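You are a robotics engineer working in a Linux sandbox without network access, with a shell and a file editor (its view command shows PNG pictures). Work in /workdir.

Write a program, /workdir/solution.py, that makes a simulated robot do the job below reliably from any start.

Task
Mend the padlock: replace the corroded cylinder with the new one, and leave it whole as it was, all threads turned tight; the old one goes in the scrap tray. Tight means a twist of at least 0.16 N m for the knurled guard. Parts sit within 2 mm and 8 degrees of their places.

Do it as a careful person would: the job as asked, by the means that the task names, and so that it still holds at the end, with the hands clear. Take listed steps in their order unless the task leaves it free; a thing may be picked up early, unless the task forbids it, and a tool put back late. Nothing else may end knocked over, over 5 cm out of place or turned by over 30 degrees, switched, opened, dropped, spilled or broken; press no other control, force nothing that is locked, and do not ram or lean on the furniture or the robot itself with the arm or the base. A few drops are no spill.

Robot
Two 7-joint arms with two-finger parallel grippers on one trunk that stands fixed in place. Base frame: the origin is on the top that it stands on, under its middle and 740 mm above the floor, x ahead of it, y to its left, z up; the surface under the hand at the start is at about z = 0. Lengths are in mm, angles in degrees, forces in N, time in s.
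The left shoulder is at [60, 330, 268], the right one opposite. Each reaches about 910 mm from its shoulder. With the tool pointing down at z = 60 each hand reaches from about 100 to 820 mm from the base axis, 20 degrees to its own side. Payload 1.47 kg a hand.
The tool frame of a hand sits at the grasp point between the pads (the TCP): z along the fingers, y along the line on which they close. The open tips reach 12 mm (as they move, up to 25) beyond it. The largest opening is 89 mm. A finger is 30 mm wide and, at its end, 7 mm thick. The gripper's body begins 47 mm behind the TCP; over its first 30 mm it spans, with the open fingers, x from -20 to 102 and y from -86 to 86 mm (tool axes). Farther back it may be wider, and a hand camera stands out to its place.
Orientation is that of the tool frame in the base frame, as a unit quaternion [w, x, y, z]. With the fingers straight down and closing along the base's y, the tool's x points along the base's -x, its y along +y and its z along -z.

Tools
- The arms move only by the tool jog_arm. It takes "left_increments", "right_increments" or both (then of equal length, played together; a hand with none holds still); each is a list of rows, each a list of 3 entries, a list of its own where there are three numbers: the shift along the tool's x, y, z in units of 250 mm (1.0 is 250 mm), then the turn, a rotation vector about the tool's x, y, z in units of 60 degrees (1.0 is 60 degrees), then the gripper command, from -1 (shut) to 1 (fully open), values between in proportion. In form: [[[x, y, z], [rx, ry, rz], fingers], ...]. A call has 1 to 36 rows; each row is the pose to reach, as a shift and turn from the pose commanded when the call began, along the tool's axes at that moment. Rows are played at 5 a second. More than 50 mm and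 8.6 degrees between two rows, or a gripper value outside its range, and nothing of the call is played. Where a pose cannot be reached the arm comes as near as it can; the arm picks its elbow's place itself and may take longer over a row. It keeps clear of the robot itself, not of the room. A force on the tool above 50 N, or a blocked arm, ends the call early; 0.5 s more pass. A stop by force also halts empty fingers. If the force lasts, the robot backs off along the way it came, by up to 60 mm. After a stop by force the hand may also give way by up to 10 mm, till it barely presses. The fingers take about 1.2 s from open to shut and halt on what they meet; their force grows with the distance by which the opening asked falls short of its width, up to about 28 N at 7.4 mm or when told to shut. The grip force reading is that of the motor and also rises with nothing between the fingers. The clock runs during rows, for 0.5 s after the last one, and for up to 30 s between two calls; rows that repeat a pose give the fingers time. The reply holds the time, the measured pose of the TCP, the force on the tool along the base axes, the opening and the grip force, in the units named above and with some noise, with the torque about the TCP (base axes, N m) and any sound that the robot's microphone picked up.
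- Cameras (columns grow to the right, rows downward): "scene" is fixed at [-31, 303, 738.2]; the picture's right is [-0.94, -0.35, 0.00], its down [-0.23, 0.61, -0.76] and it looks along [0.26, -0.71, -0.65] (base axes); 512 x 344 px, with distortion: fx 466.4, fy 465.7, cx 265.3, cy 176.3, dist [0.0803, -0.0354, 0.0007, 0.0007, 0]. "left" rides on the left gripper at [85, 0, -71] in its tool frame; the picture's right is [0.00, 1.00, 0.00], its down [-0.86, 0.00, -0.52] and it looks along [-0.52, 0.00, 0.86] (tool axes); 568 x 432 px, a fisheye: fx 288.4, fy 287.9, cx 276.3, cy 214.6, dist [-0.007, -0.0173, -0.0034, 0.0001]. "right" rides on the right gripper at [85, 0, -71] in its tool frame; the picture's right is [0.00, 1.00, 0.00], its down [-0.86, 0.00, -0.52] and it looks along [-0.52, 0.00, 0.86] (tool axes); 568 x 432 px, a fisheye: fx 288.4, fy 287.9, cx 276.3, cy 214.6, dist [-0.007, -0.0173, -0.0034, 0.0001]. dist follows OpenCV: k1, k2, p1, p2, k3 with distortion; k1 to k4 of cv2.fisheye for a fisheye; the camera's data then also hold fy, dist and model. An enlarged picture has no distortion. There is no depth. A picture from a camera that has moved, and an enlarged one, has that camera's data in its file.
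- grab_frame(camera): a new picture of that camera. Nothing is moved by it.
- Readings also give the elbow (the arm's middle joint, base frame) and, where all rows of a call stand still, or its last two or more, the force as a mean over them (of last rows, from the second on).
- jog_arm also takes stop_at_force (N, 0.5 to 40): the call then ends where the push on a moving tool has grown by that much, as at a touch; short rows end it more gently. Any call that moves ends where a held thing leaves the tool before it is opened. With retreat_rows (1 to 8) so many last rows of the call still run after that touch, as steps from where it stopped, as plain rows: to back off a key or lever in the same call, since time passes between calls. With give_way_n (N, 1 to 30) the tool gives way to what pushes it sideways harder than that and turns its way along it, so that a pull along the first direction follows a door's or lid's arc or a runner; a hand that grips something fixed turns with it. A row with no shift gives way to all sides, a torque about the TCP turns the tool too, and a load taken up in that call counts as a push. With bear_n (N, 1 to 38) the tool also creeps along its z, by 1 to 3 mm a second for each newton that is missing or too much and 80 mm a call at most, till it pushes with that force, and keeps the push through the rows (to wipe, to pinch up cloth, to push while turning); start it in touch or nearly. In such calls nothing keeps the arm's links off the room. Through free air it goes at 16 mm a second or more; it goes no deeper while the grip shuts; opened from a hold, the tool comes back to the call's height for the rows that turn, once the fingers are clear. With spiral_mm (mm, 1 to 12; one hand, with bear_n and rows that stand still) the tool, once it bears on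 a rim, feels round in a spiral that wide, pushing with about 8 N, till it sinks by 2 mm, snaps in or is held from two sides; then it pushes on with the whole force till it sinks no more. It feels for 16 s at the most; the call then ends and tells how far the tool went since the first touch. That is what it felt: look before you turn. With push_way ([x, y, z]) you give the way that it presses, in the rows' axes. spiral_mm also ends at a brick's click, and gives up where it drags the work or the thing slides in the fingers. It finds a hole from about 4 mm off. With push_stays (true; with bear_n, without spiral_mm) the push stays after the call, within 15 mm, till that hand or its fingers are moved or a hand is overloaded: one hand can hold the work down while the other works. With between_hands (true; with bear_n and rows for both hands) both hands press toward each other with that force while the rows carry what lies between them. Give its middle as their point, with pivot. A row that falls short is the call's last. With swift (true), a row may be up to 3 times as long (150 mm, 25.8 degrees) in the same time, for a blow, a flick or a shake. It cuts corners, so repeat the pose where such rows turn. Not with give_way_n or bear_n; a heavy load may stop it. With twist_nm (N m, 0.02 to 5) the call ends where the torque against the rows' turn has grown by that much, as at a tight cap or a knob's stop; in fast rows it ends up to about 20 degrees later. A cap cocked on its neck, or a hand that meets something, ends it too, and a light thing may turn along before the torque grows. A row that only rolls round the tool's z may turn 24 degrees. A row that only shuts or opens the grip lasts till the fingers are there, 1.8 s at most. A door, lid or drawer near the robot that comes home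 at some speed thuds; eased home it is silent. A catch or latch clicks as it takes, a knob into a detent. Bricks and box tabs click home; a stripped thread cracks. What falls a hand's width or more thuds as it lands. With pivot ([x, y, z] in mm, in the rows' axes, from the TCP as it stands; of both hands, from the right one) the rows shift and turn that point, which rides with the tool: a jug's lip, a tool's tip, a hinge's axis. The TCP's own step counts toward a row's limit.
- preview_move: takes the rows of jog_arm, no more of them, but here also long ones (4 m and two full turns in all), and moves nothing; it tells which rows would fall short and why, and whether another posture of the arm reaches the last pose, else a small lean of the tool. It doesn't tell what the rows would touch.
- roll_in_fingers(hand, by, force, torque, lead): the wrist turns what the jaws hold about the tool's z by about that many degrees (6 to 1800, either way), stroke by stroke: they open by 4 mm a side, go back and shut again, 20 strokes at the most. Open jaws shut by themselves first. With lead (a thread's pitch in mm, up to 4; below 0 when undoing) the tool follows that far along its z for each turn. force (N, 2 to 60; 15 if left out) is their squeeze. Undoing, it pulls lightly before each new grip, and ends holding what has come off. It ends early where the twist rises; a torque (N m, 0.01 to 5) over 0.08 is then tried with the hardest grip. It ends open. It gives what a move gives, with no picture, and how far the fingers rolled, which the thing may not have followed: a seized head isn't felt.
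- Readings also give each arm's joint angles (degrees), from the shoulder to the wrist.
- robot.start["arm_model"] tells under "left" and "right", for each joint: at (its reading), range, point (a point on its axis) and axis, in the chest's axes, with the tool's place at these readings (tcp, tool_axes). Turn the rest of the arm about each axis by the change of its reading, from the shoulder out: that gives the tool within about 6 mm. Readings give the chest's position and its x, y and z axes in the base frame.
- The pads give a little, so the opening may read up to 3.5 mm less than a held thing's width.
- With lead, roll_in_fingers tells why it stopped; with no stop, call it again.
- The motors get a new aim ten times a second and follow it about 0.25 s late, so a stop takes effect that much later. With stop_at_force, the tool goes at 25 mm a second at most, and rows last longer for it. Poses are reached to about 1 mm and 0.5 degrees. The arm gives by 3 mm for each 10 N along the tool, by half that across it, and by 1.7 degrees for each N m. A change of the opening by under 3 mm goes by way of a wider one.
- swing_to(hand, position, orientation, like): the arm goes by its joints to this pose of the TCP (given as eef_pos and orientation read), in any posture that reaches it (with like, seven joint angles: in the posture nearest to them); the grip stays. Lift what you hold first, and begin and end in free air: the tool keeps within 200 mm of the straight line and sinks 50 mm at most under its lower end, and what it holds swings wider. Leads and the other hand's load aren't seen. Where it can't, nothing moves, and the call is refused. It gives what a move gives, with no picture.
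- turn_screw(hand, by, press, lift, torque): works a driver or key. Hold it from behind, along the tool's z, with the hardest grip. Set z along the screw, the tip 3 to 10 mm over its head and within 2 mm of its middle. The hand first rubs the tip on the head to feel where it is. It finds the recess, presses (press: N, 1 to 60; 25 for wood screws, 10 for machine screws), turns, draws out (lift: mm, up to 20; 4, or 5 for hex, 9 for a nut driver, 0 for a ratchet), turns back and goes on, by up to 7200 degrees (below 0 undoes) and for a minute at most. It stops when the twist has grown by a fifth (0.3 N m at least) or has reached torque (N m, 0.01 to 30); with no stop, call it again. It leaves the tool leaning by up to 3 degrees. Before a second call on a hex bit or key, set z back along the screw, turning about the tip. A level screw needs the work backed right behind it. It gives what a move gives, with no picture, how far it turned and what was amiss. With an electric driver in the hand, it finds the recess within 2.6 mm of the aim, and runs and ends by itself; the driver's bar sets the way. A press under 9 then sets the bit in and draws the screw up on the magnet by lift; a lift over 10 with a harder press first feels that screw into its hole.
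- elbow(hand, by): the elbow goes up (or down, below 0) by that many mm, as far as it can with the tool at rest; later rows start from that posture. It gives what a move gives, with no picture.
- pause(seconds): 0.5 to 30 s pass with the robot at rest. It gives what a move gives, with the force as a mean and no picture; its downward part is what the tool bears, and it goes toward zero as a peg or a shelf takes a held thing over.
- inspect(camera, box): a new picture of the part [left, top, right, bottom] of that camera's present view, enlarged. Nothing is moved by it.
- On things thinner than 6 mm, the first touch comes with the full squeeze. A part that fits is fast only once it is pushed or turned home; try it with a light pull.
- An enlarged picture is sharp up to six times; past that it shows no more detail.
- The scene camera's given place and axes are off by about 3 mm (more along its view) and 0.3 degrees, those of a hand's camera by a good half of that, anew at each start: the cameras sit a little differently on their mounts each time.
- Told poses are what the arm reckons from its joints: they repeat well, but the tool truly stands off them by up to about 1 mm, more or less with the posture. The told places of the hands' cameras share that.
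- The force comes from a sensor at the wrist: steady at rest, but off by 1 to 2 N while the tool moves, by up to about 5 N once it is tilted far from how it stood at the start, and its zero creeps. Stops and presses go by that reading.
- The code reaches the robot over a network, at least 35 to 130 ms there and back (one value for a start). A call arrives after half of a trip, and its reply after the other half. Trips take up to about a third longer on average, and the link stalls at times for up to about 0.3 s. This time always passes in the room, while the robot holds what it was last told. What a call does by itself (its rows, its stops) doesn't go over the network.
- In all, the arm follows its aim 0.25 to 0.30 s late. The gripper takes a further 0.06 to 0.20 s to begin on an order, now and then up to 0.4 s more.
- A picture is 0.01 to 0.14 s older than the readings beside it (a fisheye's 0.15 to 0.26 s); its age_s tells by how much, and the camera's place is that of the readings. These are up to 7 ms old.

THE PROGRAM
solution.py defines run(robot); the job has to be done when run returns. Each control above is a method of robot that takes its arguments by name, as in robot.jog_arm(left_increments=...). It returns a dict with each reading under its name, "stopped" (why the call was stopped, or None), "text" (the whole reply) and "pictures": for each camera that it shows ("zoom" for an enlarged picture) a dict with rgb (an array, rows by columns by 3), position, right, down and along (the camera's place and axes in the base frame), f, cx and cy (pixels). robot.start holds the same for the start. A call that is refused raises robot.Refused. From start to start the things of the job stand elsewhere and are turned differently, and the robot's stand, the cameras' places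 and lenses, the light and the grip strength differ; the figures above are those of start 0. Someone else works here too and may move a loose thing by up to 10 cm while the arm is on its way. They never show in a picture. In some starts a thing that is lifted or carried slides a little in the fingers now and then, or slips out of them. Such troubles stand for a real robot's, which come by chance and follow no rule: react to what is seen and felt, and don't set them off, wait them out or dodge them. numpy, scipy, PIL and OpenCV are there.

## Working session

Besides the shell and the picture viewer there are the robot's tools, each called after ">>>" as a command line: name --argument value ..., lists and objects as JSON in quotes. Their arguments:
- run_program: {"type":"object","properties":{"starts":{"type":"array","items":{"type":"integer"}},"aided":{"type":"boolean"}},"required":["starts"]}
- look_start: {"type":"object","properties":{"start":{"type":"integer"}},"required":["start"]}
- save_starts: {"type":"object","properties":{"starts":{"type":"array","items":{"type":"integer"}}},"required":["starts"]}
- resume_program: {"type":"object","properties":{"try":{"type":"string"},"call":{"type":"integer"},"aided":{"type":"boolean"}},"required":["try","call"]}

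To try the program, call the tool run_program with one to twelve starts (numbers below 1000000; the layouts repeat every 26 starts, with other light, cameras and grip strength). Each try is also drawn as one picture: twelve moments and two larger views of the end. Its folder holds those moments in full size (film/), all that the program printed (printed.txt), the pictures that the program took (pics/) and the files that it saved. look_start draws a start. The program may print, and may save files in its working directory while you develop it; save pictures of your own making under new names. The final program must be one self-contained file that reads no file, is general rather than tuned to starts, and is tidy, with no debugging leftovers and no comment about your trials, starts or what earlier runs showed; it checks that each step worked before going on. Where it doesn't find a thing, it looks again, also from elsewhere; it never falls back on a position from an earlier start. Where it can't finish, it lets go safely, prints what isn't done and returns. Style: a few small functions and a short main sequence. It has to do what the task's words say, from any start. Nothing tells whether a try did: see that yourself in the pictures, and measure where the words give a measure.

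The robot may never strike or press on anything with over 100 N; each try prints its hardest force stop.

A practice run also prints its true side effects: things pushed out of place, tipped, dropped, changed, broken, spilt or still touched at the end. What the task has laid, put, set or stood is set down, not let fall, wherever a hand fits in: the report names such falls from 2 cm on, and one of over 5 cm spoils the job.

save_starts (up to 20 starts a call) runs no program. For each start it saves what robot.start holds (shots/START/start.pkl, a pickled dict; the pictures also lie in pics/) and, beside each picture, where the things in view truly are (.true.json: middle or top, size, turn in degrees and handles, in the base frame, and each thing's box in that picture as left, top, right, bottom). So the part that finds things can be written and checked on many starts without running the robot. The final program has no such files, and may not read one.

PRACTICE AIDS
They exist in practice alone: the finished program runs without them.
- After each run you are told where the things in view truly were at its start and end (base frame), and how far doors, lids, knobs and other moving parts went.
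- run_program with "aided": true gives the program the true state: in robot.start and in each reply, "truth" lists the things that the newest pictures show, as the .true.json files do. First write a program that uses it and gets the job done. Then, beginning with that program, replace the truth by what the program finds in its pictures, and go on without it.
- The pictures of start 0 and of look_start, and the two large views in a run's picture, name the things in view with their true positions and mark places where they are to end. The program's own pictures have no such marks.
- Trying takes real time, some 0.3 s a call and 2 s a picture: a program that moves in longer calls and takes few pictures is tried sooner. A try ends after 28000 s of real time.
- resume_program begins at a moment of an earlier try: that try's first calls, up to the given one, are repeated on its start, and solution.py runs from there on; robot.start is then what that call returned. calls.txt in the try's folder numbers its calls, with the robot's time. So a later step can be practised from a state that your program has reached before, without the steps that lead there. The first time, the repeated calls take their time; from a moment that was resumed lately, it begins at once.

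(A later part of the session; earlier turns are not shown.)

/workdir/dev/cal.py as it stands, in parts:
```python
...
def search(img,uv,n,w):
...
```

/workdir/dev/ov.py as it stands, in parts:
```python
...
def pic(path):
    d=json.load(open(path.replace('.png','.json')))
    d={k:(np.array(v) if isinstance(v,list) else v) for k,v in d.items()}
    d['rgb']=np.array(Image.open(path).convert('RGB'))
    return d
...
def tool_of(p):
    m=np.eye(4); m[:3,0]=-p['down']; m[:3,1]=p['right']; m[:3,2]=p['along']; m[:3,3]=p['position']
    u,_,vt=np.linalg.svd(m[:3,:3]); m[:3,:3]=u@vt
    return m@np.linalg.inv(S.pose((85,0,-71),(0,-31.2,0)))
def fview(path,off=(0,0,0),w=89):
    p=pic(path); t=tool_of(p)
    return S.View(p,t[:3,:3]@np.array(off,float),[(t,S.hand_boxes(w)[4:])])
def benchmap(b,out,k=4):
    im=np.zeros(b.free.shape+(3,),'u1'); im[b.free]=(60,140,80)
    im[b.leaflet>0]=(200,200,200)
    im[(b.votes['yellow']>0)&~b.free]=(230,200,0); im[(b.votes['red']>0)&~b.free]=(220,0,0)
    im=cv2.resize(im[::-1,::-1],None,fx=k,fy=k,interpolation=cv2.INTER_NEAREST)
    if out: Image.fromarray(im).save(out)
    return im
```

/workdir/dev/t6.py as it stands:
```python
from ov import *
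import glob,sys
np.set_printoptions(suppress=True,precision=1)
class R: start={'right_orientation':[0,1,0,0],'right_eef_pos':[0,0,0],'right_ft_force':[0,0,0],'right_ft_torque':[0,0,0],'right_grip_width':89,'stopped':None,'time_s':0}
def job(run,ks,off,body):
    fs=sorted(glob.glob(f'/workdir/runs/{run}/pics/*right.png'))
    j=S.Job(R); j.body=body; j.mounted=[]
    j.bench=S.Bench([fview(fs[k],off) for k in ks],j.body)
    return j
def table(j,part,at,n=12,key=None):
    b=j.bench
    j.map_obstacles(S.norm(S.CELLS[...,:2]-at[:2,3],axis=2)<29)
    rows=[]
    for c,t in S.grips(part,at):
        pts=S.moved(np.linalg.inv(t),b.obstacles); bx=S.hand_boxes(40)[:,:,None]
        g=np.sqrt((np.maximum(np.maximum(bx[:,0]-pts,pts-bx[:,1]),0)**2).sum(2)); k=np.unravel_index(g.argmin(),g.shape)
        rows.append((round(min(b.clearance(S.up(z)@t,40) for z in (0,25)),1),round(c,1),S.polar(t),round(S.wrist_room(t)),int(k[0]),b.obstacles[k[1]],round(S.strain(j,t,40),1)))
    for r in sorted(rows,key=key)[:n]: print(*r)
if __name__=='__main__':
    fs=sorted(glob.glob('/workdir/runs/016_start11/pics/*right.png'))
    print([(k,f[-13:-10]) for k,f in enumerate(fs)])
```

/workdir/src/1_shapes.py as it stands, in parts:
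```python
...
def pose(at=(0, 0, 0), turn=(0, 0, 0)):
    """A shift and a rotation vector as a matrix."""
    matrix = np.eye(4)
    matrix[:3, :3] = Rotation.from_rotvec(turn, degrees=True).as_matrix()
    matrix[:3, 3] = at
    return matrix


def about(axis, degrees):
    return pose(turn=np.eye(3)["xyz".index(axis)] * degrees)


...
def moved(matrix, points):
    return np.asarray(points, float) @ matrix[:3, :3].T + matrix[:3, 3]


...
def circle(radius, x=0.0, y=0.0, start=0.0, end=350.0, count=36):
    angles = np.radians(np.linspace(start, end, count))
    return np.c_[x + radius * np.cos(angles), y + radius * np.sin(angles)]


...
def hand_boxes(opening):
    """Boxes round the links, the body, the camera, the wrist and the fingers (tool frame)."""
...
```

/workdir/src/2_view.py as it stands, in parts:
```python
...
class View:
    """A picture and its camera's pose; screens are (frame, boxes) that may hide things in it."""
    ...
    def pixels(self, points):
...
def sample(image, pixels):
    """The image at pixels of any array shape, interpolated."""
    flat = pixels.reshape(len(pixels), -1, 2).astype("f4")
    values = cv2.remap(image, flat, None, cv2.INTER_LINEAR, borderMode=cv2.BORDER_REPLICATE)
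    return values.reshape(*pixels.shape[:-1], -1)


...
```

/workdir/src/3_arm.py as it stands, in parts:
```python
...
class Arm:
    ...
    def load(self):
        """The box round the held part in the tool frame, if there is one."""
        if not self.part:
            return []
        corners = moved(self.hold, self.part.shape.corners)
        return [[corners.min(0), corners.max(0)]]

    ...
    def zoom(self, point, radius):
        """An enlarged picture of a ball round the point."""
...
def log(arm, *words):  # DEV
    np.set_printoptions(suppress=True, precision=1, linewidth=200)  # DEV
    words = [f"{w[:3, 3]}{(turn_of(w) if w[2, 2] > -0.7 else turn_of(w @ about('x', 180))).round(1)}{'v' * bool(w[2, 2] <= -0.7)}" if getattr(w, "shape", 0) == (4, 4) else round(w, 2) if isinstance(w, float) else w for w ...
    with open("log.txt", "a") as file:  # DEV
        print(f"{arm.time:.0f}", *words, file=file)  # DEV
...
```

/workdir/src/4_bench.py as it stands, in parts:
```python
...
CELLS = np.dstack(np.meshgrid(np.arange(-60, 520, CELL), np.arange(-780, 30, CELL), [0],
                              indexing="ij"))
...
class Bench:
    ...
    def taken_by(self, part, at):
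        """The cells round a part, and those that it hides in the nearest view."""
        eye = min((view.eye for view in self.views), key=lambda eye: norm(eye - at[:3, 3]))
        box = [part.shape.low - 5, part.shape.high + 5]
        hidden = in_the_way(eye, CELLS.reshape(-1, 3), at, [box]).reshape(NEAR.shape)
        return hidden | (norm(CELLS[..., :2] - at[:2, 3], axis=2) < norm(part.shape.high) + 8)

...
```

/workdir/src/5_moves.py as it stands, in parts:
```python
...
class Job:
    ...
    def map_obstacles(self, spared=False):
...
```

```bash
cd /workdir && grep -v -E " (stroke|pull) " runs/018_start19/log.txt | cut -c1-175 | head -70; grep -E " stroke " runs/018_start19/log.txt | cut -c1-150
```

```text
9 camera [-1.9 -1.3  2.3] 0.99
27 see weather cover [ 197.3 -260.3  108.5][  0.1  -0.1 -90.3] 0.96 251 flipped 0.59 343
47 see weather cover [ 197.6 -260.3  108.7][  0.3  -0.3 -90.2] 0.9 251 flipped 0.56 343
55 grasp weather cover [ 197.9 -260.1  121.4][ 0.2 -0.1 -0.2]v 64.0 64.0 [-0.1  0.1  0.4] 27.4
60 hold weather cover [-0.6 -0.  12.6][ 0.   0.4 89.9]v change [-0.  -0.3  0.1][0.4 0.  0.1] 0.8 64.0
60 option 221 -13.52 [ 324.6 -468.3   29.7][  0.1   0.3 -27.6]v [298.6 -27.6  29.7   0.    0.3] 223.87 True
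76 hold weather cover [-0.7  0.  12.6][-0.   0.3 90.1]v change [ 0.  -0.1  0. ][-0.1 -0.  -0.2] 0.78 64.0
82 hold weather cover [-0.7  0.  12.6][-0.1  0.4 90.1]v change [ 0.  0. -0.][-0.  -0.1  0. ] 0.82 64.0
82 set down weather cover [ 324.6 -468.    17.4][  -0.4   -0.3 -117.8] True 0.1
104 see knurled guard [ 197.7 -260.5  111.9][ -0.2   0.1 -90.2] 0.78 170 flipped 0.55 206
233 hold knurled guard [ 0.3  0.2 17.8][ 0.8  1.  89.8]v change [0.2 0.3 0.1][ 1.1 -0.2  0.2] 0.84 33.5
233 option 229 -14.8 [203.9 -59.8  29.4][-0.6  1.  61.9]v [306.1  62.   29.4  -0.    1.1] 235.19 True
250 hold knurled guard [ 0.2  0.2 17.9][ 0.7  1.  89.6]v change [-0. -0. -0.][-0.   0.   0.2] 0.83 33.5
255 hold knurled guard [ 0.7  0.2 17.5][ 1.1  1.3 89.5]v change [-0.   0.5  0.4][ 0.4 -0.   0. ] 0.74 33.5
255 set down knurled guard [204.3 -59.1  12. ][  0.8  -0.4 -27.7] True 0.23
275 see scrap tray [ 191.9 -435.9   15.1][ 0.  -0.  76.5] 0.83 581 flipped 0.32 339
281 see corroded cylinder [ 197.4 -260.5  103.1][  0.1  -0.1 -89.8] 0.67 92 flipped 0.75 56
288 grasp corroded cylinder [ 197.1 -260.5  135. ][ 0.1 -0.1 -0. ]v 20.0 19.96 [ 0.2 -0.3  0.1] 27.7
293 hold corroded cylinder [-0.1  0.2 32.2][-0.1 -0.3 89.9]v change [ 0.2 -0.3 -0.3][-0.2  0.2  0.4] 0.79 20.0
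293 option 27 8.53 [ 192.  -435.7   53.2][ -0.1  -0.3 -38.8]v [169.1 -38.7  53.2  -0.1  -0.3] 97.36 True
298 see scrap tray [ 191.6 -435.9   15.2][ 0.  -0.1 76.5] 0.8 462 flipped 0.24 294
300 hold corroded cylinder [-0.1  0.2 32.1][ 0.4 -0.3 89.4]v change [ 0. -0.  0.][0.3 0.4 0.5] 0.79 20.0
306 hold corroded cylinder [-0.2  0.2 32.2][ 0.4 -0.3 89.9]v change [ 0.  -0.  -0.1][-0.  -0.  -0.5] 0.8 20.0
306 set down corroded cylinder [ 192.8 -435.9   21.2][   0.5    0.  -129.2] True 0.11
309 see scrap tray [ 191.6 -435.9   15.3][-0.  -0.1 76.5] 0.78 512 flipped 0.26 318
310 see corroded cylinder [ 192.5 -435.7   21. ][   0.     0.1 -128.6] 0.82 137 flipped 0.92 101
324 TROUBLE there is no clear way for the arm
337 TROUBLE there is no clear way for the arm
354 see new cylinder [  63.2 -205.9   16.8][-0.  -0.  79.5] 0.89 139 flipped 0.97 103
356 option 28 13.82 [  68.  -200.1   35.4][-10.9  20.1  56.3]v [130.1  86.5  35.4 -29.4  22. ] 146.5 True
363 see new cylinder [  63.  -205.9   17. ][-0.   0.  79.8] 0.88 138 flipped 0.93 102
371 grasp new cylinder [  67.6 -200.2   35.4][-10.8  20.   56.5]v 14.8 14.95 [ 1.  -0.6 -0.2] 27.4
373 hold new cylinder [ 0.6 -0.6 18.2][ -3.7  19.5 -20.6]v change [ 0.9 -0.7  1.3][ 0.7  1.9 -1.7] 0.8 14.8
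373 option 178 -12.65 [ 161.5 -130.7   34.4][-3.3 19.6 18.9]v [223.6  63.   34.4 -43.9  19.8] 217.75 True
387 hold new cylinder [-0.3 -0.7 19.4][ -4.   21.  -20.5]v change [-1.1  0.5 -0.8][-0.6 -1.4 -0.1] 0.81 14.8
393 hold new cylinder [-0.3 -0.7 19.4][ -4.   21.2 -20.3]v change [-0.   0.1 -0.1][-0.  -0.2 -0.2] 0.77 14.8
393 set down new cylinder [ 155.9 -131.1   17.4][-0.  -0.3 39.8] True 0.32
415 see new cylinder [ 157.  -131.6   16.9][-0.1  0.  41.1] 0.88 138 flipped 0.91 102
417 option 100 1.11 [ 157.  -131.6   40.9][ -0.    0.1 131.1]v [220.8  64.   40.9  67.1   0. ] 146.46 True
426 see new cylinder [ 156.9 -131.    16.8][-0.  -0.  40.8] 0.94 137 flipped 1.0 101
434 grasp new cylinder [ 157.2 -130.7   41.1][ -0.   -0.1 130.8]v 20.0 19.96 [ 0.4 -0.2  0.2] 28.0
436 hold new cylinder [-0.1  0.2 23.8][-0.  -0.7 89.7]v change [ 0.2 -0.   0.5][-0.3  0.3  0.3] 0.8 20.0
444 body [ 197.1 -260.5   99.6][  0.1   0.  -89.6] 0.69 282
445 hold new cylinder [-0.5  0.2 24.3][ 0.4 -0.2 90.2]v change [ 0.1 -0.4 -0.5][ 0.6 -0.1 -0.4] 0.79 20.0
449 hold new cylinder [-0.6  0.2 24.4][ 0.6 -0.1 90.3]v change [-0.  -0.  -0.1][ 0.1  0.  -0.1] 0.78 20.0
457 mount new cylinder [-0.2  0.2  5.5] [ 0.  -0.3  0.8]
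467 pressed new cylinder -0.48 [ 0.3 -0.1  0.2]
472 see new cylinder [ 197.7 -260.6  103.2][  0.   -0.  -90.3] 0.82 92 flipped 0.84 56
493 see knurled guard [205.2 -60.1  11.3][ 0.  -0.  -0.8] 0.73 162 flipped 0.47 198
494 option 83 0.0 [205.2 -60.1  29.2][-0.  -0.  89.2]v [306.5  61.7  29.2  27.5  -0. ] 230.52 True
500 see knurled guard [204.6 -58.8  12.1][-0.1 -0.  -0.3] 0.81 170 flipped 0.61 206
507 grasp knurled guard [204.4 -58.6  30.1][-0.  -0.1 89.7]v 0.0 33.67 [ 0.3 -0.2  0.1] 21.6
507 TROUBLE the fingers missed the knurled guard
530 see knurled guard [144.7 -41.2  11.4][ 0.  -0.  -0.9] 0.77 164 flipped 0.46 200
532 option 60 0.0 [144.7 -41.2  29.3][ 0.  -0.1 89.1]v [300.9  73.6  29.3  15.4  -0. ] 224.85 True
538 see knurled guard [144.6 -40.   12. ][-0.  -0.1 -0.2] 0.84 170 flipped 0.63 206
544 grasp knurled guard [144.4 -39.9  29.7][ 0.  -0.1 89.8]v 33.5 33.67 [ 0.5 -0.4  0.2] 27.7
546 hold knurled guard [-0.6  0.1 18.3][ 0.7  0.7 90.7]v change [ 0.1 -0.6 -0.7][ 1.   0.  -0.7] 0.83 33.5
552 body [ 196.8 -260.5   99.7][  0.   -0.  -89.7] 0.67 206
553 hold knurled guard [-0.6  0.2 18.3][ 0.7  0.5 90.9]v change [0.  0.  0.1][-0.1  0.  -0.2] 0.89 33.5
556 hold knurled guard [-0.6  0.2 18.2][ 0.7  0.6 91.1]v change [0. 0. 0.][ 0.1 -0.  -0.2] 0.88 33.5
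563 mount knurled guard [0.5 0.1 4.8] [0.2 1.6 0.5]
689 stop: stopped in row 4 (right hand): the torque grew by the amount asked; the commanded pose is now the me
699 pressed knurled guard -0.08 [-0.1 -0.2  0.6]
704 see knurled guard [ 197.8 -260.4  112. ][ -0.2   0.1 -89.5] 0.8 170 flipped 0.55 206
732 tighten [ 198.1 -259.8  129.3][ 0.1 -0.  14. ]v [-0.7 -1.   0.3] [ 0  0 11 13 13 15 18 16 19 17 21 20 23 23 24 25 25 26]
751 see weather cover [ 324.6 -468.4   16.6][-0.1 -0.  62.2] 0.94 249 flipped 0.62 341
753 option 44 0.0 [ 324.5 -468.4   29.5][ -0.   -0.1 -27.8]v [298.5 -27.6  29.5  -0.2  -0.1] 222.38 True
757 see weather cover [ 324.4 -468.1   17.1][-0.1 -0.  62.1] 0.92 251 flipped 0.57 343
765 grasp weather cover [ 324.3 -468.2   29.9][ -0.1  -0.1 -27.8]v 64.0 64.0 [ 0.2 -0.2  0.2] 27.1
113 stroke 0.33 [ 198.2 -259.4  129.6][ 0.  -0.4 39.6]v [ 0.2 -0.   0.3] [4.4 6.4 0.3] -0.04 33.5 True
122 stroke 0.67 [ 197.9 -260.2  131.4][ 0.2 -0.  39.6]v [2.2 3.4 0.1] [-1.4  4.7  4.2] -0.04 34.1 True
132 stroke 1.0 [ 197.3 -260.3  128.9][-0.4 -0.  39.9]v [2.  3.5 0.2] [ 1.8  0.2 -2.6] 0.01 33.5 True
141 stroke 1.33 [ 198.2 -259.9  130.7][-0.1  0.2 40.1]v [ 0.9  0.8 -0. ] [-2.8 -1.3 -0.1] -0.03 33.5 True
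149 stroke 1.67 [ 197.9 -259.9  131.4][ 0.1 -0.2 39.5]v [-1.1 -0.9  0.6] [-2.7 -0.8  3.6] -0.03 34.1 True
158 stroke 2.0 [ 197.9 -259.9  132.1][-0.   0.1 39.5]v [ 0.2  1.  -0.2] [-1.4 -0.4  3. ] -0.01 33.5 True
166 stroke 2.33 [ 197.9 -260.1  131.6][ 0.1 -0.2 39.9]v [0.1 0.4 0.5] [-0.6 -0.1  0.7] 0.02 34.1 True
174 stroke 2.67 [ 197.8 -260.2  132.1][ 0.1  0.2 39.4]v [-1.1 -0.7  0.3] [-0.4 -0.2  0.1] 0.0 33.5 True
182 stroke 3.0 [ 197.7 -260.   133. ][ 0.1 -0.1 39.8]v [-0.8 -0.7  0.4] [-1.4 -0.5  2.7] -0.04 34.1 True
190 stroke 3.33 [ 197.7 -260.   133.2][ 0.1  0.1 39.8]v [-0.1 -0.2  0. ] [ 0.2 -0.6  0.2] -0.01 33.5 True
199 stroke 3.67 [ 197.7 -260.   132.9][ 0.  -0.2 39.8]v [0.4 0.  0. ] [ 0.2 -0.2 -0.3] 0.01 34.1 True
207 stroke 4.0 [ 197.9 -259.9  133.5][ 0.1 -0.  39.5]v [-0.3 -0.5  0.1] [-0.1 -0.4 -0.2] 0.0 33.5 True
216 stroke 4.33 [ 197.7 -260.1  133.9][-0.1 -0.1 39.9]v [0.3 0.4 0.3] [3.5 1.8 0.2] -0.03 34.1 True
225 stroke 4.67 [ 197.1 -260.2  134. ][-0.1 -0.  39.6]v [0.1 0.4 0.3] [-1.3 -0.8  0.3] 0.01 33.5 True
573 stroke 5.17 [ 197.5 -260.1  135.2][  0.1   0.1 -40. ]v [-0.4  0.7  0.1] [-1.4 -0.6  2.9] 0.02 34.1 True
583 stroke 4.83 [ 197.8 -260.6  134.4][  0.    0.  -40.6]v [ 0.1 -0.5  0.3] [-0.3  0.   0.6] 0.02 33.5 True
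592 stroke 4.5 [ 197.5 -259.9  133.6][ -0.2   0.  -40.4]v [ 0.3 -0.4  0.2] [ 0.5 -0.3  0.6] 0.03 33.5 True
600 stroke 4.17 [ 197.8 -260.4  133.6][ -0.1  -0.1 -40.5]v [-0.3  0.5 -0.2] [ 0.3  0.  -0.1] 0.01 34.1 True
610 stroke 3.83 [ 197.9 -260.1  133.2][ -0.1   0.  -40.2]v [-0.2 -0.1  0.2] [ 0.2 -0.4  0.3] 0.04 33.5 True
618 stroke 3.5 [ 197.6 -259.8  132.9][  0.1   0.1 -40.3]v [0.1 0.1 0.2] [ 0.5 -0.9  0.2] 0.0 34.1 True
628 stroke 3.17 [ 198.3 -260.5  132.6][ -0.1   0.  -40.5]v [ 0.3 -0.4  0.1] [ 0.  -0.4 -0.1] 0.02 33.3 True
638 stroke 2.83 [ 197.6 -260.1  131.9][ -0.   -0.1 -40.1]v [-0.2 -0.9  0.4] [ 0.  -0.6  0.3] 0.04 34.1 True
647 stroke 2.5 [ 197.5 -259.9  132. ][ -0.2  -0.2 -40.5]v [ 0. -0. -0.] [-0.4  0.   0.5] -0.02 33.5 True
655 stroke 2.17 [ 197.6 -259.9  132.2][  0.1   0.  -40.2]v [ 0.6 -1.9  0.2] [-1.8 -0.3  3.2] 0.01 34.1 True
665 stroke 1.83 [ 197.7 -260.2  131.1][ -0.    0.1 -40.1]v [-0.2  0.5  0.3] [0.  0.3 0.6] 0.02 33.5 True
673 stroke 1.5 [ 198.  -260.2  131.2][  0.   -0.1 -40.2]v [-0.4  0.8 -0.1] [ 0.7  0.3 -0.3] -0.01 33.5 True
682 stroke 1.17 [ 197.3 -260.   130.4][ -0.1   0.1 -40.3]v [ 0.2  0.1 -0.1] [0.2 0.4 0.2] 0.0 34.1 True
689 stroke 0.83 [ 197.8 -260.2  130.6][-0.2 -0.1 18.4]v [-0.1  0.1  0.1] [0.  0.1 0.3] -0.1 33.5 False
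```

View /workdir/runs/018_start19/film.png

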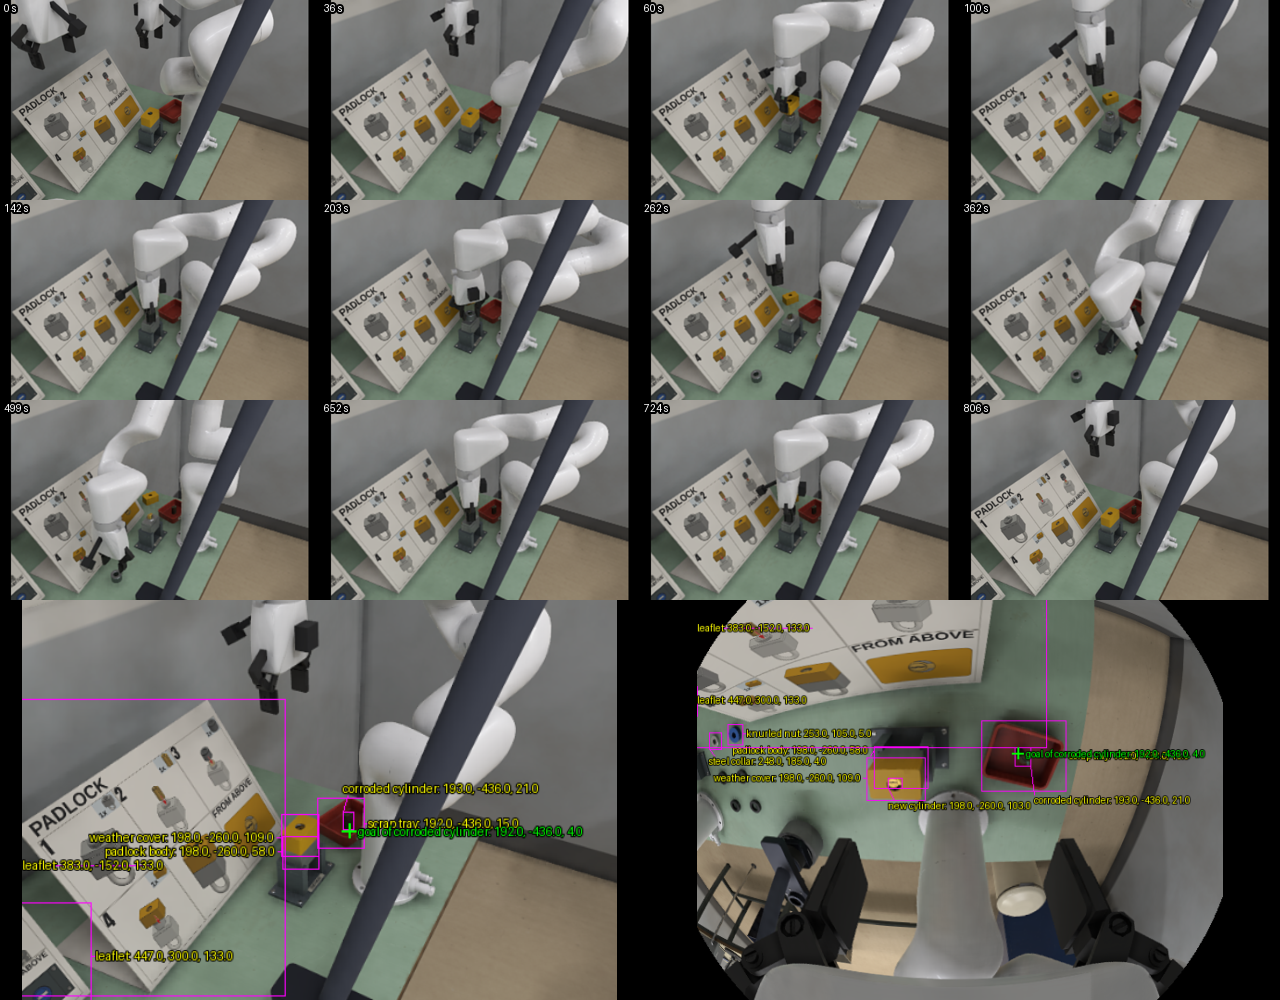

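```bash
cd /workdir/dev && python3 - <<'E'
s=open('ov.py').read()
a=s.index('def fview'); b=s.index('def benchmap')
s=s[:a]+'''def cam_of(p):
    m=np.eye(4); m[:3,:3]=np.c_[p['right'],p['down'],p['along']]; m[:3,3]=p['position']; return m
def fview(path,w=89):
    p=pic(path); t=tool_of(p)
    return S.View(p,cam_of(p),[(t,S.hand_boxes(w)[5:])])
'''+s[b:]
open('ov.py','w').write(s)
s=open('t6.py').read()
s=s.replace("'time_s':0}","'time_s':0}\nR.grab_frame=staticmethod(lambda camera:{'pictures':{'right':None}})").replace("def job(run,ks,off,body)","def job(run,ks,body)").replace("fview(fs[k],off)","fview(fs[k])").replace("j.map_obstacles(S.norm(S.CELLS[...,:2]-at[:2,3],axis=2)<29)","j.map_obstacles(b.taken_by(part,at))")
open('t6.py','w').write(s)
E
cat > t7.py <<'E'
from t6 import *
ims=[]
for run,y in (('018_start19',-260),('018_start9',-360),('018_start8',-310),('018_start11',-260)):
    j=job(run,(2,3,4),S.pose((197.7,y,100),(0,0,-90)))
    im=benchmap(j.bench,None,3)
    import lay
    for c in ('scene','left','right'):
      for t in json.load(open(f'/workdir/shots/{run.split("start")[1]}/pics/000_{c}.true.json'))['things']:
        if t['name']=='leaflet':
            f=S.pose((*t['centre'][:2],0),(0,0,t['yaw'])); P=S.moved(f,[[210,96,0],[210,-96,0],[-210,-96,0],[-210,96,0]])
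            px=np.c_[(30-P[:,1]),(520-P[:,0])].astype(np.int32); cv2.polylines(im,[px],True,(255,0,255),1)
    ims.append(im)
Image.fromarray(np.vstack([np.hstack(ims[:2]),np.hstack(ims[2:])])).save('a.png')
E
python3 t7.py; cd ..; grep -E "option|TROUBLE|see new" runs/018_start11/log.txt | cut -c1-150 | sed -n 4,24p;  grep -E "option|TROUBLE|see new" runs/018_start9/log.txt | cut -c1-150 | awk 'NR>3' | awk '!/False/ || NR%4==0' | head -40
```

```text
328 see new cylinder [ 107.5 -242.    16.8][-0.1  0.  16.4] 0.92 137 flipped 0.96 102
330 TROUBLE there is no pose that the arm can reach
351 see new cylinder [ 107.2 -242.5   16.8][-0.1 -0.  16.3] 0.91 138 flipped 0.96 102
354 TROUBLE there is no pose that the arm can reach
375 see new cylinder [ 107.4 -242.4   16.9][-0.1 -0.  15.9] 0.91 138 flipped 0.94 102
377 TROUBLE there is no pose that the arm can reach
398 see new cylinder [ 107.4 -242.1   16.8][-0.1 -0.  16.2] 0.93 138 flipped 0.96 102
400 TROUBLE there is no pose that the arm can reach
422 see new cylinder [ 107.2 -242.3   16.9][-0.1  0.  16.1] 0.94 137 flipped 0.97 101
424 TROUBLE there is no pose that the arm can reach
445 see new cylinder [ 107.5 -242.3   16.8][-0.1  0.  16.3] 0.91 138 flipped 0.96 102
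447 TROUBLE there is no pose that the arm can reach
468 see new cylinder [ 107.8 -242.5   16.8][-0.1 -0.  16.2] 0.91 139 flipped 0.95 103
470 TROUBLE there is no pose that the arm can reach
491 see new cylinder [ 107.3 -242.5   16.8][-0.1  0.  16.1] 0.91 138 flipped 0.94 102
493 TROUBLE there is no pose that the arm can reach
325 see new cylinder [ 120.2 -482.3   17.2][ -0.2   0.1 161.7] 0.88 138 flipped 0.96 102
327 TROUBLE there is no pose that the arm can reach
347 see new cylinder [ 119.9 -481.7   17.2][ -0.1   0.1 162.1] 0.84 138 flipped 0.95 102
350 TROUBLE there is no pose that the arm can reach
370 see new cylinder [ 120.3 -482.2   17.2][ -0.1   0.1 162. ] 0.83 140 flipped 0.94 104
372 TROUBLE there is no pose that the arm can reach
393 see new cylinder [ 120.4 -481.9   17.2][ -0.2   0.1 161.8] 0.86 138 flipped 0.96 102
395 TROUBLE there is no pose that the arm can reach
412 see new cylinder [ 116.7 -221.4   16.9][ -0.   0. -11.] 0.93 139 flipped 0.96 103
414 option 44 13.67 [ 118.1 -214.    35.4][-15.1  18.4  77.9]v [129.7  63.4  35.4  15.6  22. ] 151.64 True
419 see new cylinder [ 115.8 -221.8   17. ][-0.   0.  -9.6] 0.85 137 flipped 0.96 101
430 option 150 -14.64 [ 185.7 -147.6   35.2][-12.2  23.3  54.5]v [221.5  55.4  35.2  -0.   25.3] 259.28 True
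466 see new cylinder [ 181.2 -154.1   16.7][ -0.    0.1 -35.7] 0.89 137 flipped 0.95 101
468 option 133 0.16 [ 181.2 -154.1   40.7][ 0.   0.1 54.3]v [213.6  55.4  40.7  -1.2   0. ] 139.2 True
474 see new cylinder [ 180.4 -154.7   17.1][ -0.    0.  -35.1] 0.91 137 flipped 0.97 101
516 see new cylinder [ 198.2 -359.7  103.1][  0.    0.1 -90.5] 0.83 92 flipped 0.88 56
533 option 108 0.0 [ 276.7 -107.8   29. ][-0.   0.   5.3]v [310.4  45.7  29.  -40.5   0. ] 234.7 True
551 TROUBLE the knurled guard slipped out of the fingers
576 option 9 7.07 [ 295.2 -251.6  141.4][-0.  -0.  63.4]v [247.9  18.4 141.4  45.   -0. ] 209.85 True
582 option 78 4.68 [ 294.5 -251.2   30.1][ -0.1  -0.1 157.1]v [247.3  18.6  30.1 138.6   0.1] 171.07 True
822 option 41 0.0 [ 252.5 -540.8   29.9][ -0.   -0.1 -47.4]v [285.4 -47.6  29.9   0.2  -0.1] 209.34 True
```

View /workdir/dev/a.png

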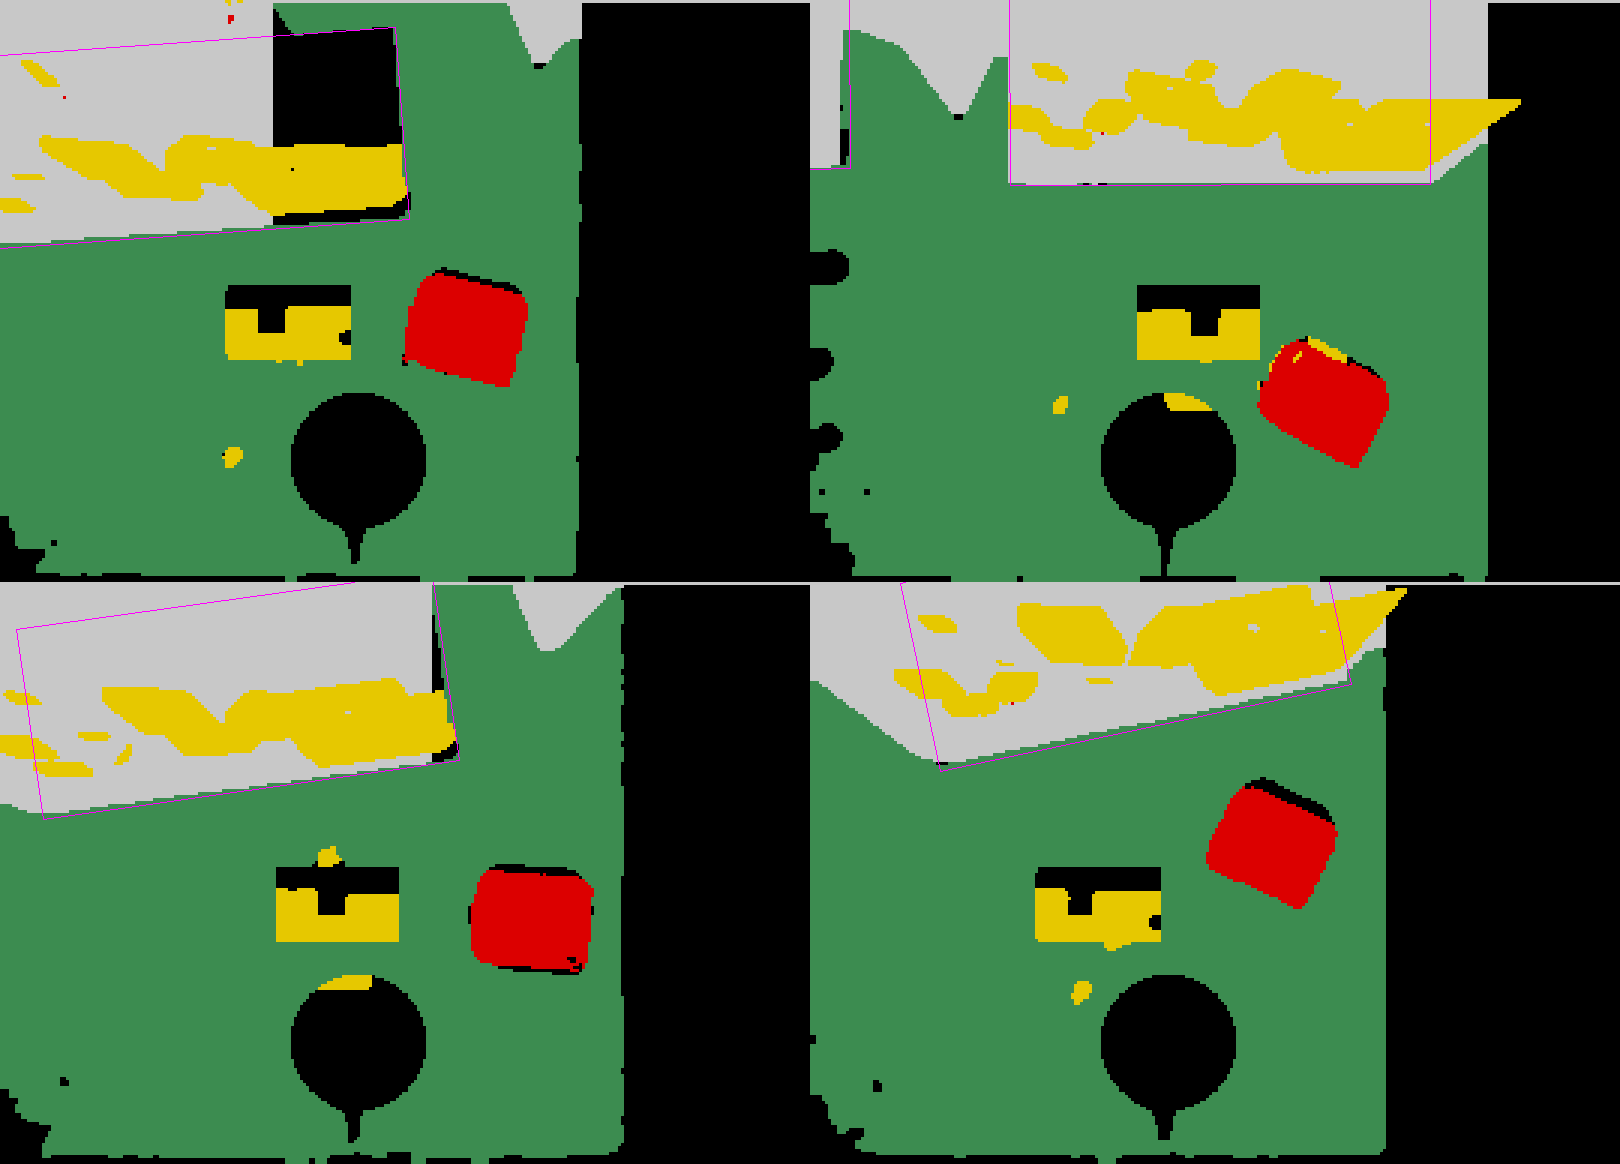

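```bash
cd /workdir/dev && cat > t8.py <<'E'
from ov import *
ims=[]
for s in (11,19,3,23,13,6):
    p=pic(f'/workdir/shots/{s}/pics/000_scene.png'); im=cv2.resize(p['rgb'],None,fx=1.3,fy=1.3)
    R=np.array([p['right'],p['down'],p['along']]); K=np.array([[p['f'],0,p['cx']],[0,p['fy'],p['cy']],[0,0,1]])
    def px(P): return (cv2.projectPoints(np.array(P,float),cv2.Rodrigues(R)[0],-R@p['position'],K,p['dist'])[0][:,0]*1.3).astype(np.int32)
    cv2.polylines(im,[px([[-25,0,z] for z in range(0,400,20)])],False,(255,0,0),1)
    for z in (0,100,200,300): cv2.polylines(im,[px(np.c_[S.circle(40,-25,0),np.full(36,z)])],True,(0,255,255),1)
    ims.append(im)
Image.fromarray(np.vstack([np.hstack(ims[:2]),np.hstack(ims[2:4]),np.hstack(ims[4:])])).save('a.png')
E
python3 t8.py
```

```text
(no output)
```

View /workdir/dev/a.png

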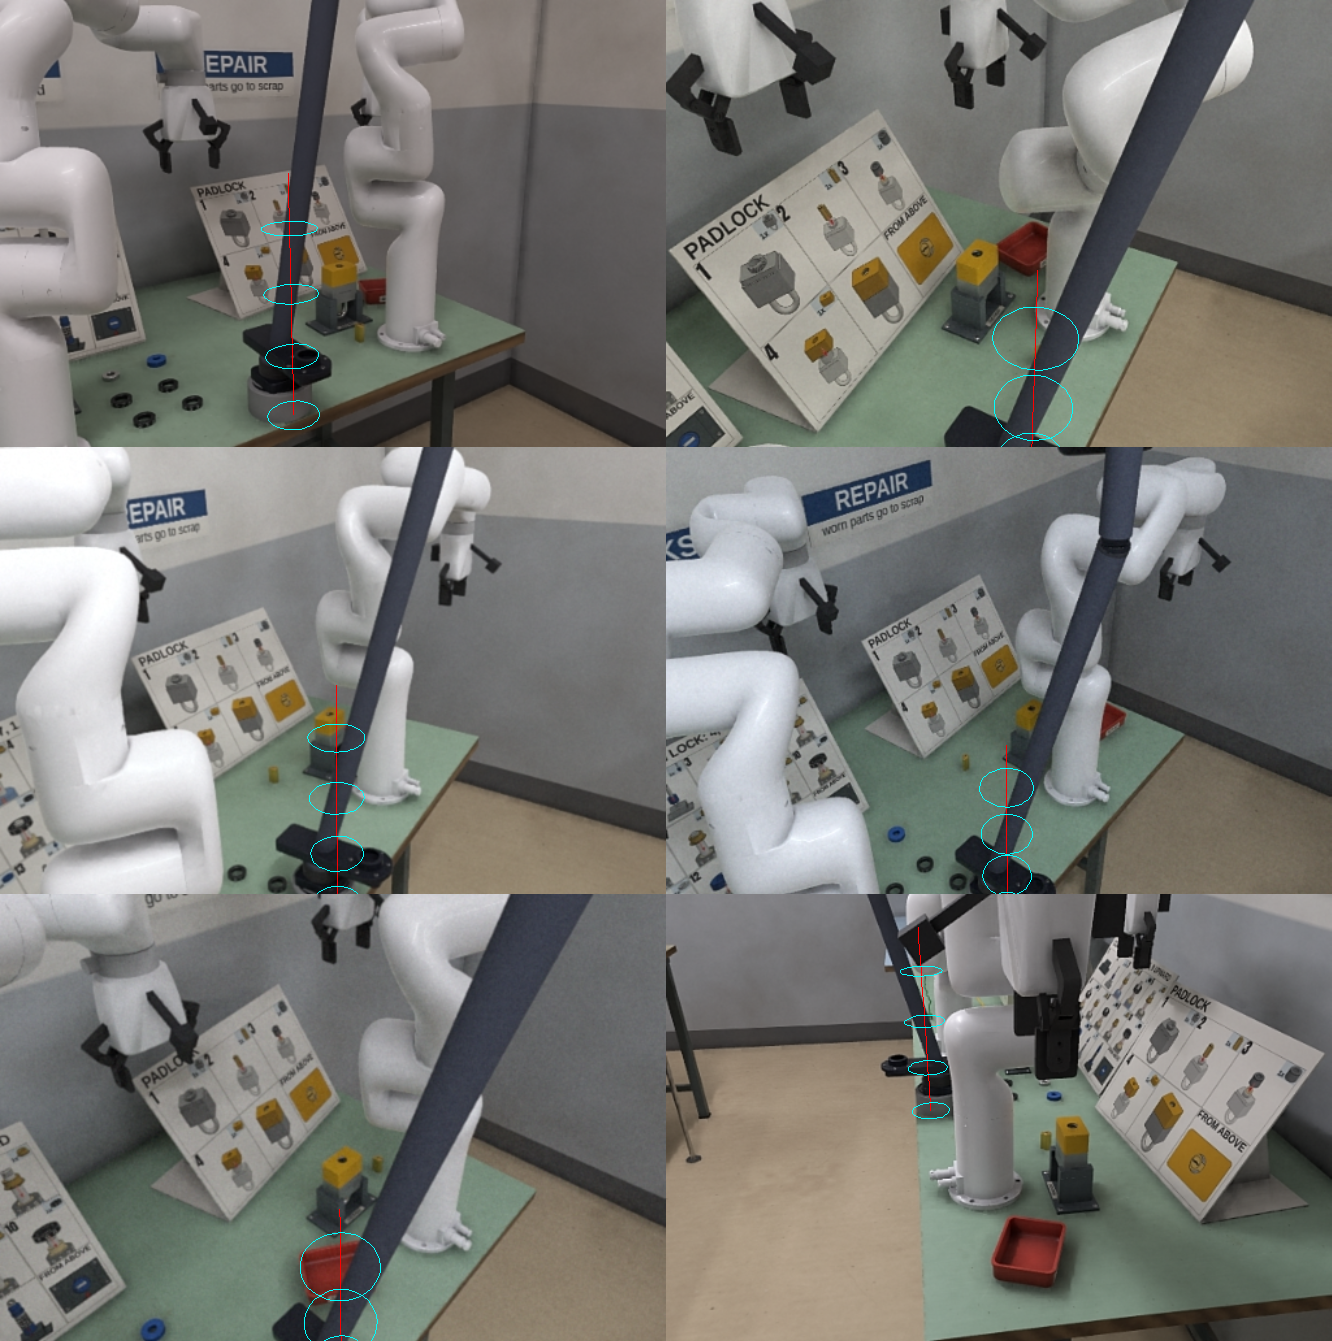

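```bash
cd /workdir/dev && cat > reg.py <<'E'
from ov import *
import glob,re,pickle,os
np.set_printoptions(suppress=True,precision=1,linewidth=200)
PARTS={p.name:p for p in (S.COVER,S.GUARD,S.OLD,S.NEW,S.TRAY)}
def poses(line):
    out=[]
    for a,b,v in re.findall(r'\[([^\]]*)\]\[([^\]]*)\](v?)',line):
        m=S.pose(np.array(a.split(),float),np.array(b.split(),float))
        out.append(m@S.about('x',-180) if v else m)
    return out
M=S.pose((85,0,-71),(0,-31.13,0))@S.about('z',90)
def zooms(run):
    """(file, line, view, tool) for each zoom of a run"""
    s=int(run.split('start')[1])
    c0=cam_of(pic(f'/workdir/runs/{run}/pics/000_right.png'))
    d=pickle.load(open(f'/workdir/shots/{s%26}/start.pkl','rb'))
    err=c0[:3,3]-(np.array(d['right_eef_pos'])+[-85,0,71]) if s<26 else np.zeros(3)
    lines=[l for l in open(f'/workdir/runs/{run}/log.txt') if re.match(r'\d+ (camera|see|hold|body) ',l)]
    fs=sorted(glob.glob(f'/workdir/runs/{run}/pics/*zoom.png'))
    assert len(fs)==len(lines),(len(fs),len(lines))
    off=np.array(re.search(r'\[([^\]]*)\]',lines[0]).group(1).split(),float)
    for f,l in zip(fs,lines):
        p=pic(f); p['position']=p['position']-err; t=cam_of(p)@S.inv(M)
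        w=float(l.split()[-1]) if ' hold ' in l else 89
        yield os.path.basename(f)[:-9],l,S.View(p,t@S.pose(off)@M,[(t,S.hand_boxes(w)[5:])]),t
def part_of(l): return [p for n,p in PARTS.items() if n in l][0]
E
cat > t8.py <<'E'
from reg import *
ims=[]
for run in ('018_start8','018_start9','018_start11','018_start19'):
    n=0
    for f,l,v,t in zooms(run):
        if ' see ' not in l or 'cylinder' not in l: continue
        h,=poses(l)
        if float(l.split()[-5])<.55: continue
        old='corr' in l or (run=='018_start9' and h[1,3]<-470)
        P=S.moved(h,np.array(list(S.product((-7,-4,-1,2),(-4,-2,2,4),(17,)))))
        Q=S.moved(h,np.array(list(S.product((-6,-2.5,1),(-4,0,4),(-12,-6,0,6,12)))))
        out=[]
        for X in (P,Q):
            rgb=S.sample(v.image,v.pixels(X))**2/256
            m=np.median(rgb,axis=0); out+=[m,np.log((m[0]+6)/(m[2]+6)).round(2)]
        n+=1
        if n<7:
            print(run[-2:],f,'OLD' if old else 'NEW',*out,np.median(v.picture['rgb'].reshape(-1,3),axis=0))
            ims.append(cv2.resize(v.picture['rgb'],(260,260)))
ims=(ims+[ims[0]*0]*24)[:24]
Image.fromarray(np.vstack([np.hstack(ims[k:k+6]) for k in range(0,24,6)])).save('a.png')
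E
python3 t8.py
```

```text
t8 207 OLD [68.4 62.3 45.1] 0.38 [52.6 49.  38.7] 0.27 [118. 116. 108.]
t8 232 OLD [97.4 87.8 63.3] 0.4 [68.7 57.7 40.4] 0.48 [133.  60.  51.]
t8 249 NEW [171.9 137.5  66. ] 0.9 [153.  120.7  55.7] 0.95 [85. 89. 77.]
t8 255 NEW [154.9 123.7  57.4] 0.93 [111.4 101.8  40.4] 0.93 [79. 84. 52.]
t8 293 NEW [173.9 138.8  64.2] 0.94 [172.5 137.4  63.7] 0.94 [132. 148. 125.]
t8 298 NEW [228.  187.2  93.3] 0.86 [95.2 89.1 38.1] 0.83 [121. 135. 113.]
t9 208 OLD [79.2 75.3 60.8] 0.24 [56.5 52.2 43.8] 0.23 [125. 126. 128.]
t9 255 OLD [95.6 90.  71.5] 0.27 [76.6 61.7 50.9] 0.37 [116.  66.  63.]
t9 275 OLD [93.8 87.8 70.6] 0.26 [75.7 67.2 53.5] 0.32 [115.  65.  62.]
t9 296 OLD [103.   96.5  77. ] 0.27 [84.4 71.1 58.6] 0.34 [128.  72.  69.]
t9 316 OLD [106.   99.9  80.3] 0.26 [90.9 76.4 63.9] 0.33 [130.  75.  72.]
t9 335 NEW [194.8 162.8  85.8] 0.78 [130.7 128.4  62.7] 0.69 [148. 170. 157.]
11 205 OLD [44.2 40.2 29.7] 0.34 [28.5 29.2 20.4] 0.27 [71. 75. 69.]
11 233 OLD [54.7 50.  37.2] 0.34 [24.9 17.2 10.5] 0.63 [56. 30. 26.]
11 250 NEW [106.3  85.2  38.9] 0.92 [67.9 64.  26.5] 0.82 [77. 86. 75.]
11 269 NEW [116.7  93.8  44.3] 0.89 [74.1 70.3 30.3] 0.79 [84. 94. 82.]
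11 288 NEW [115.2  92.3  42.7] 0.91 [72.7 69.  29. ] 0.81 [82. 92. 81.]
11 307 NEW [125.3 101.3  47.4] 0.9 [79.9 75.4 32.3] 0.81 [ 91. 102.  90.]
19 206 OLD [79.1 73.7 55.9] 0.32 [61.6 56.9 43.6] 0.31 [145. 150. 141.]
19 234 OLD [101.2  93.8  68.8] 0.36 [68.9 60.3 45.6] 0.37 [133.  63.  55.]
19 278 NEW [185.5 154.9  75.5] 0.85 [179.3 149.   68.8] 0.91 [147. 169. 148.]
19 284 NEW [210.1 175.6  87.9] 0.83 [110.4 106.3  45. ] 0.83 [156. 176. 154.]
19 321 NEW [198.6 164.3  80.7] 0.86 [196.8 163.1  79.5] 0.86 [155. 178. 156.]
19 327 NEW [178.5 145.5  68.4] 0.91 [136.9 130.7  60.4] 0.77 [139. 157. 135.]
```

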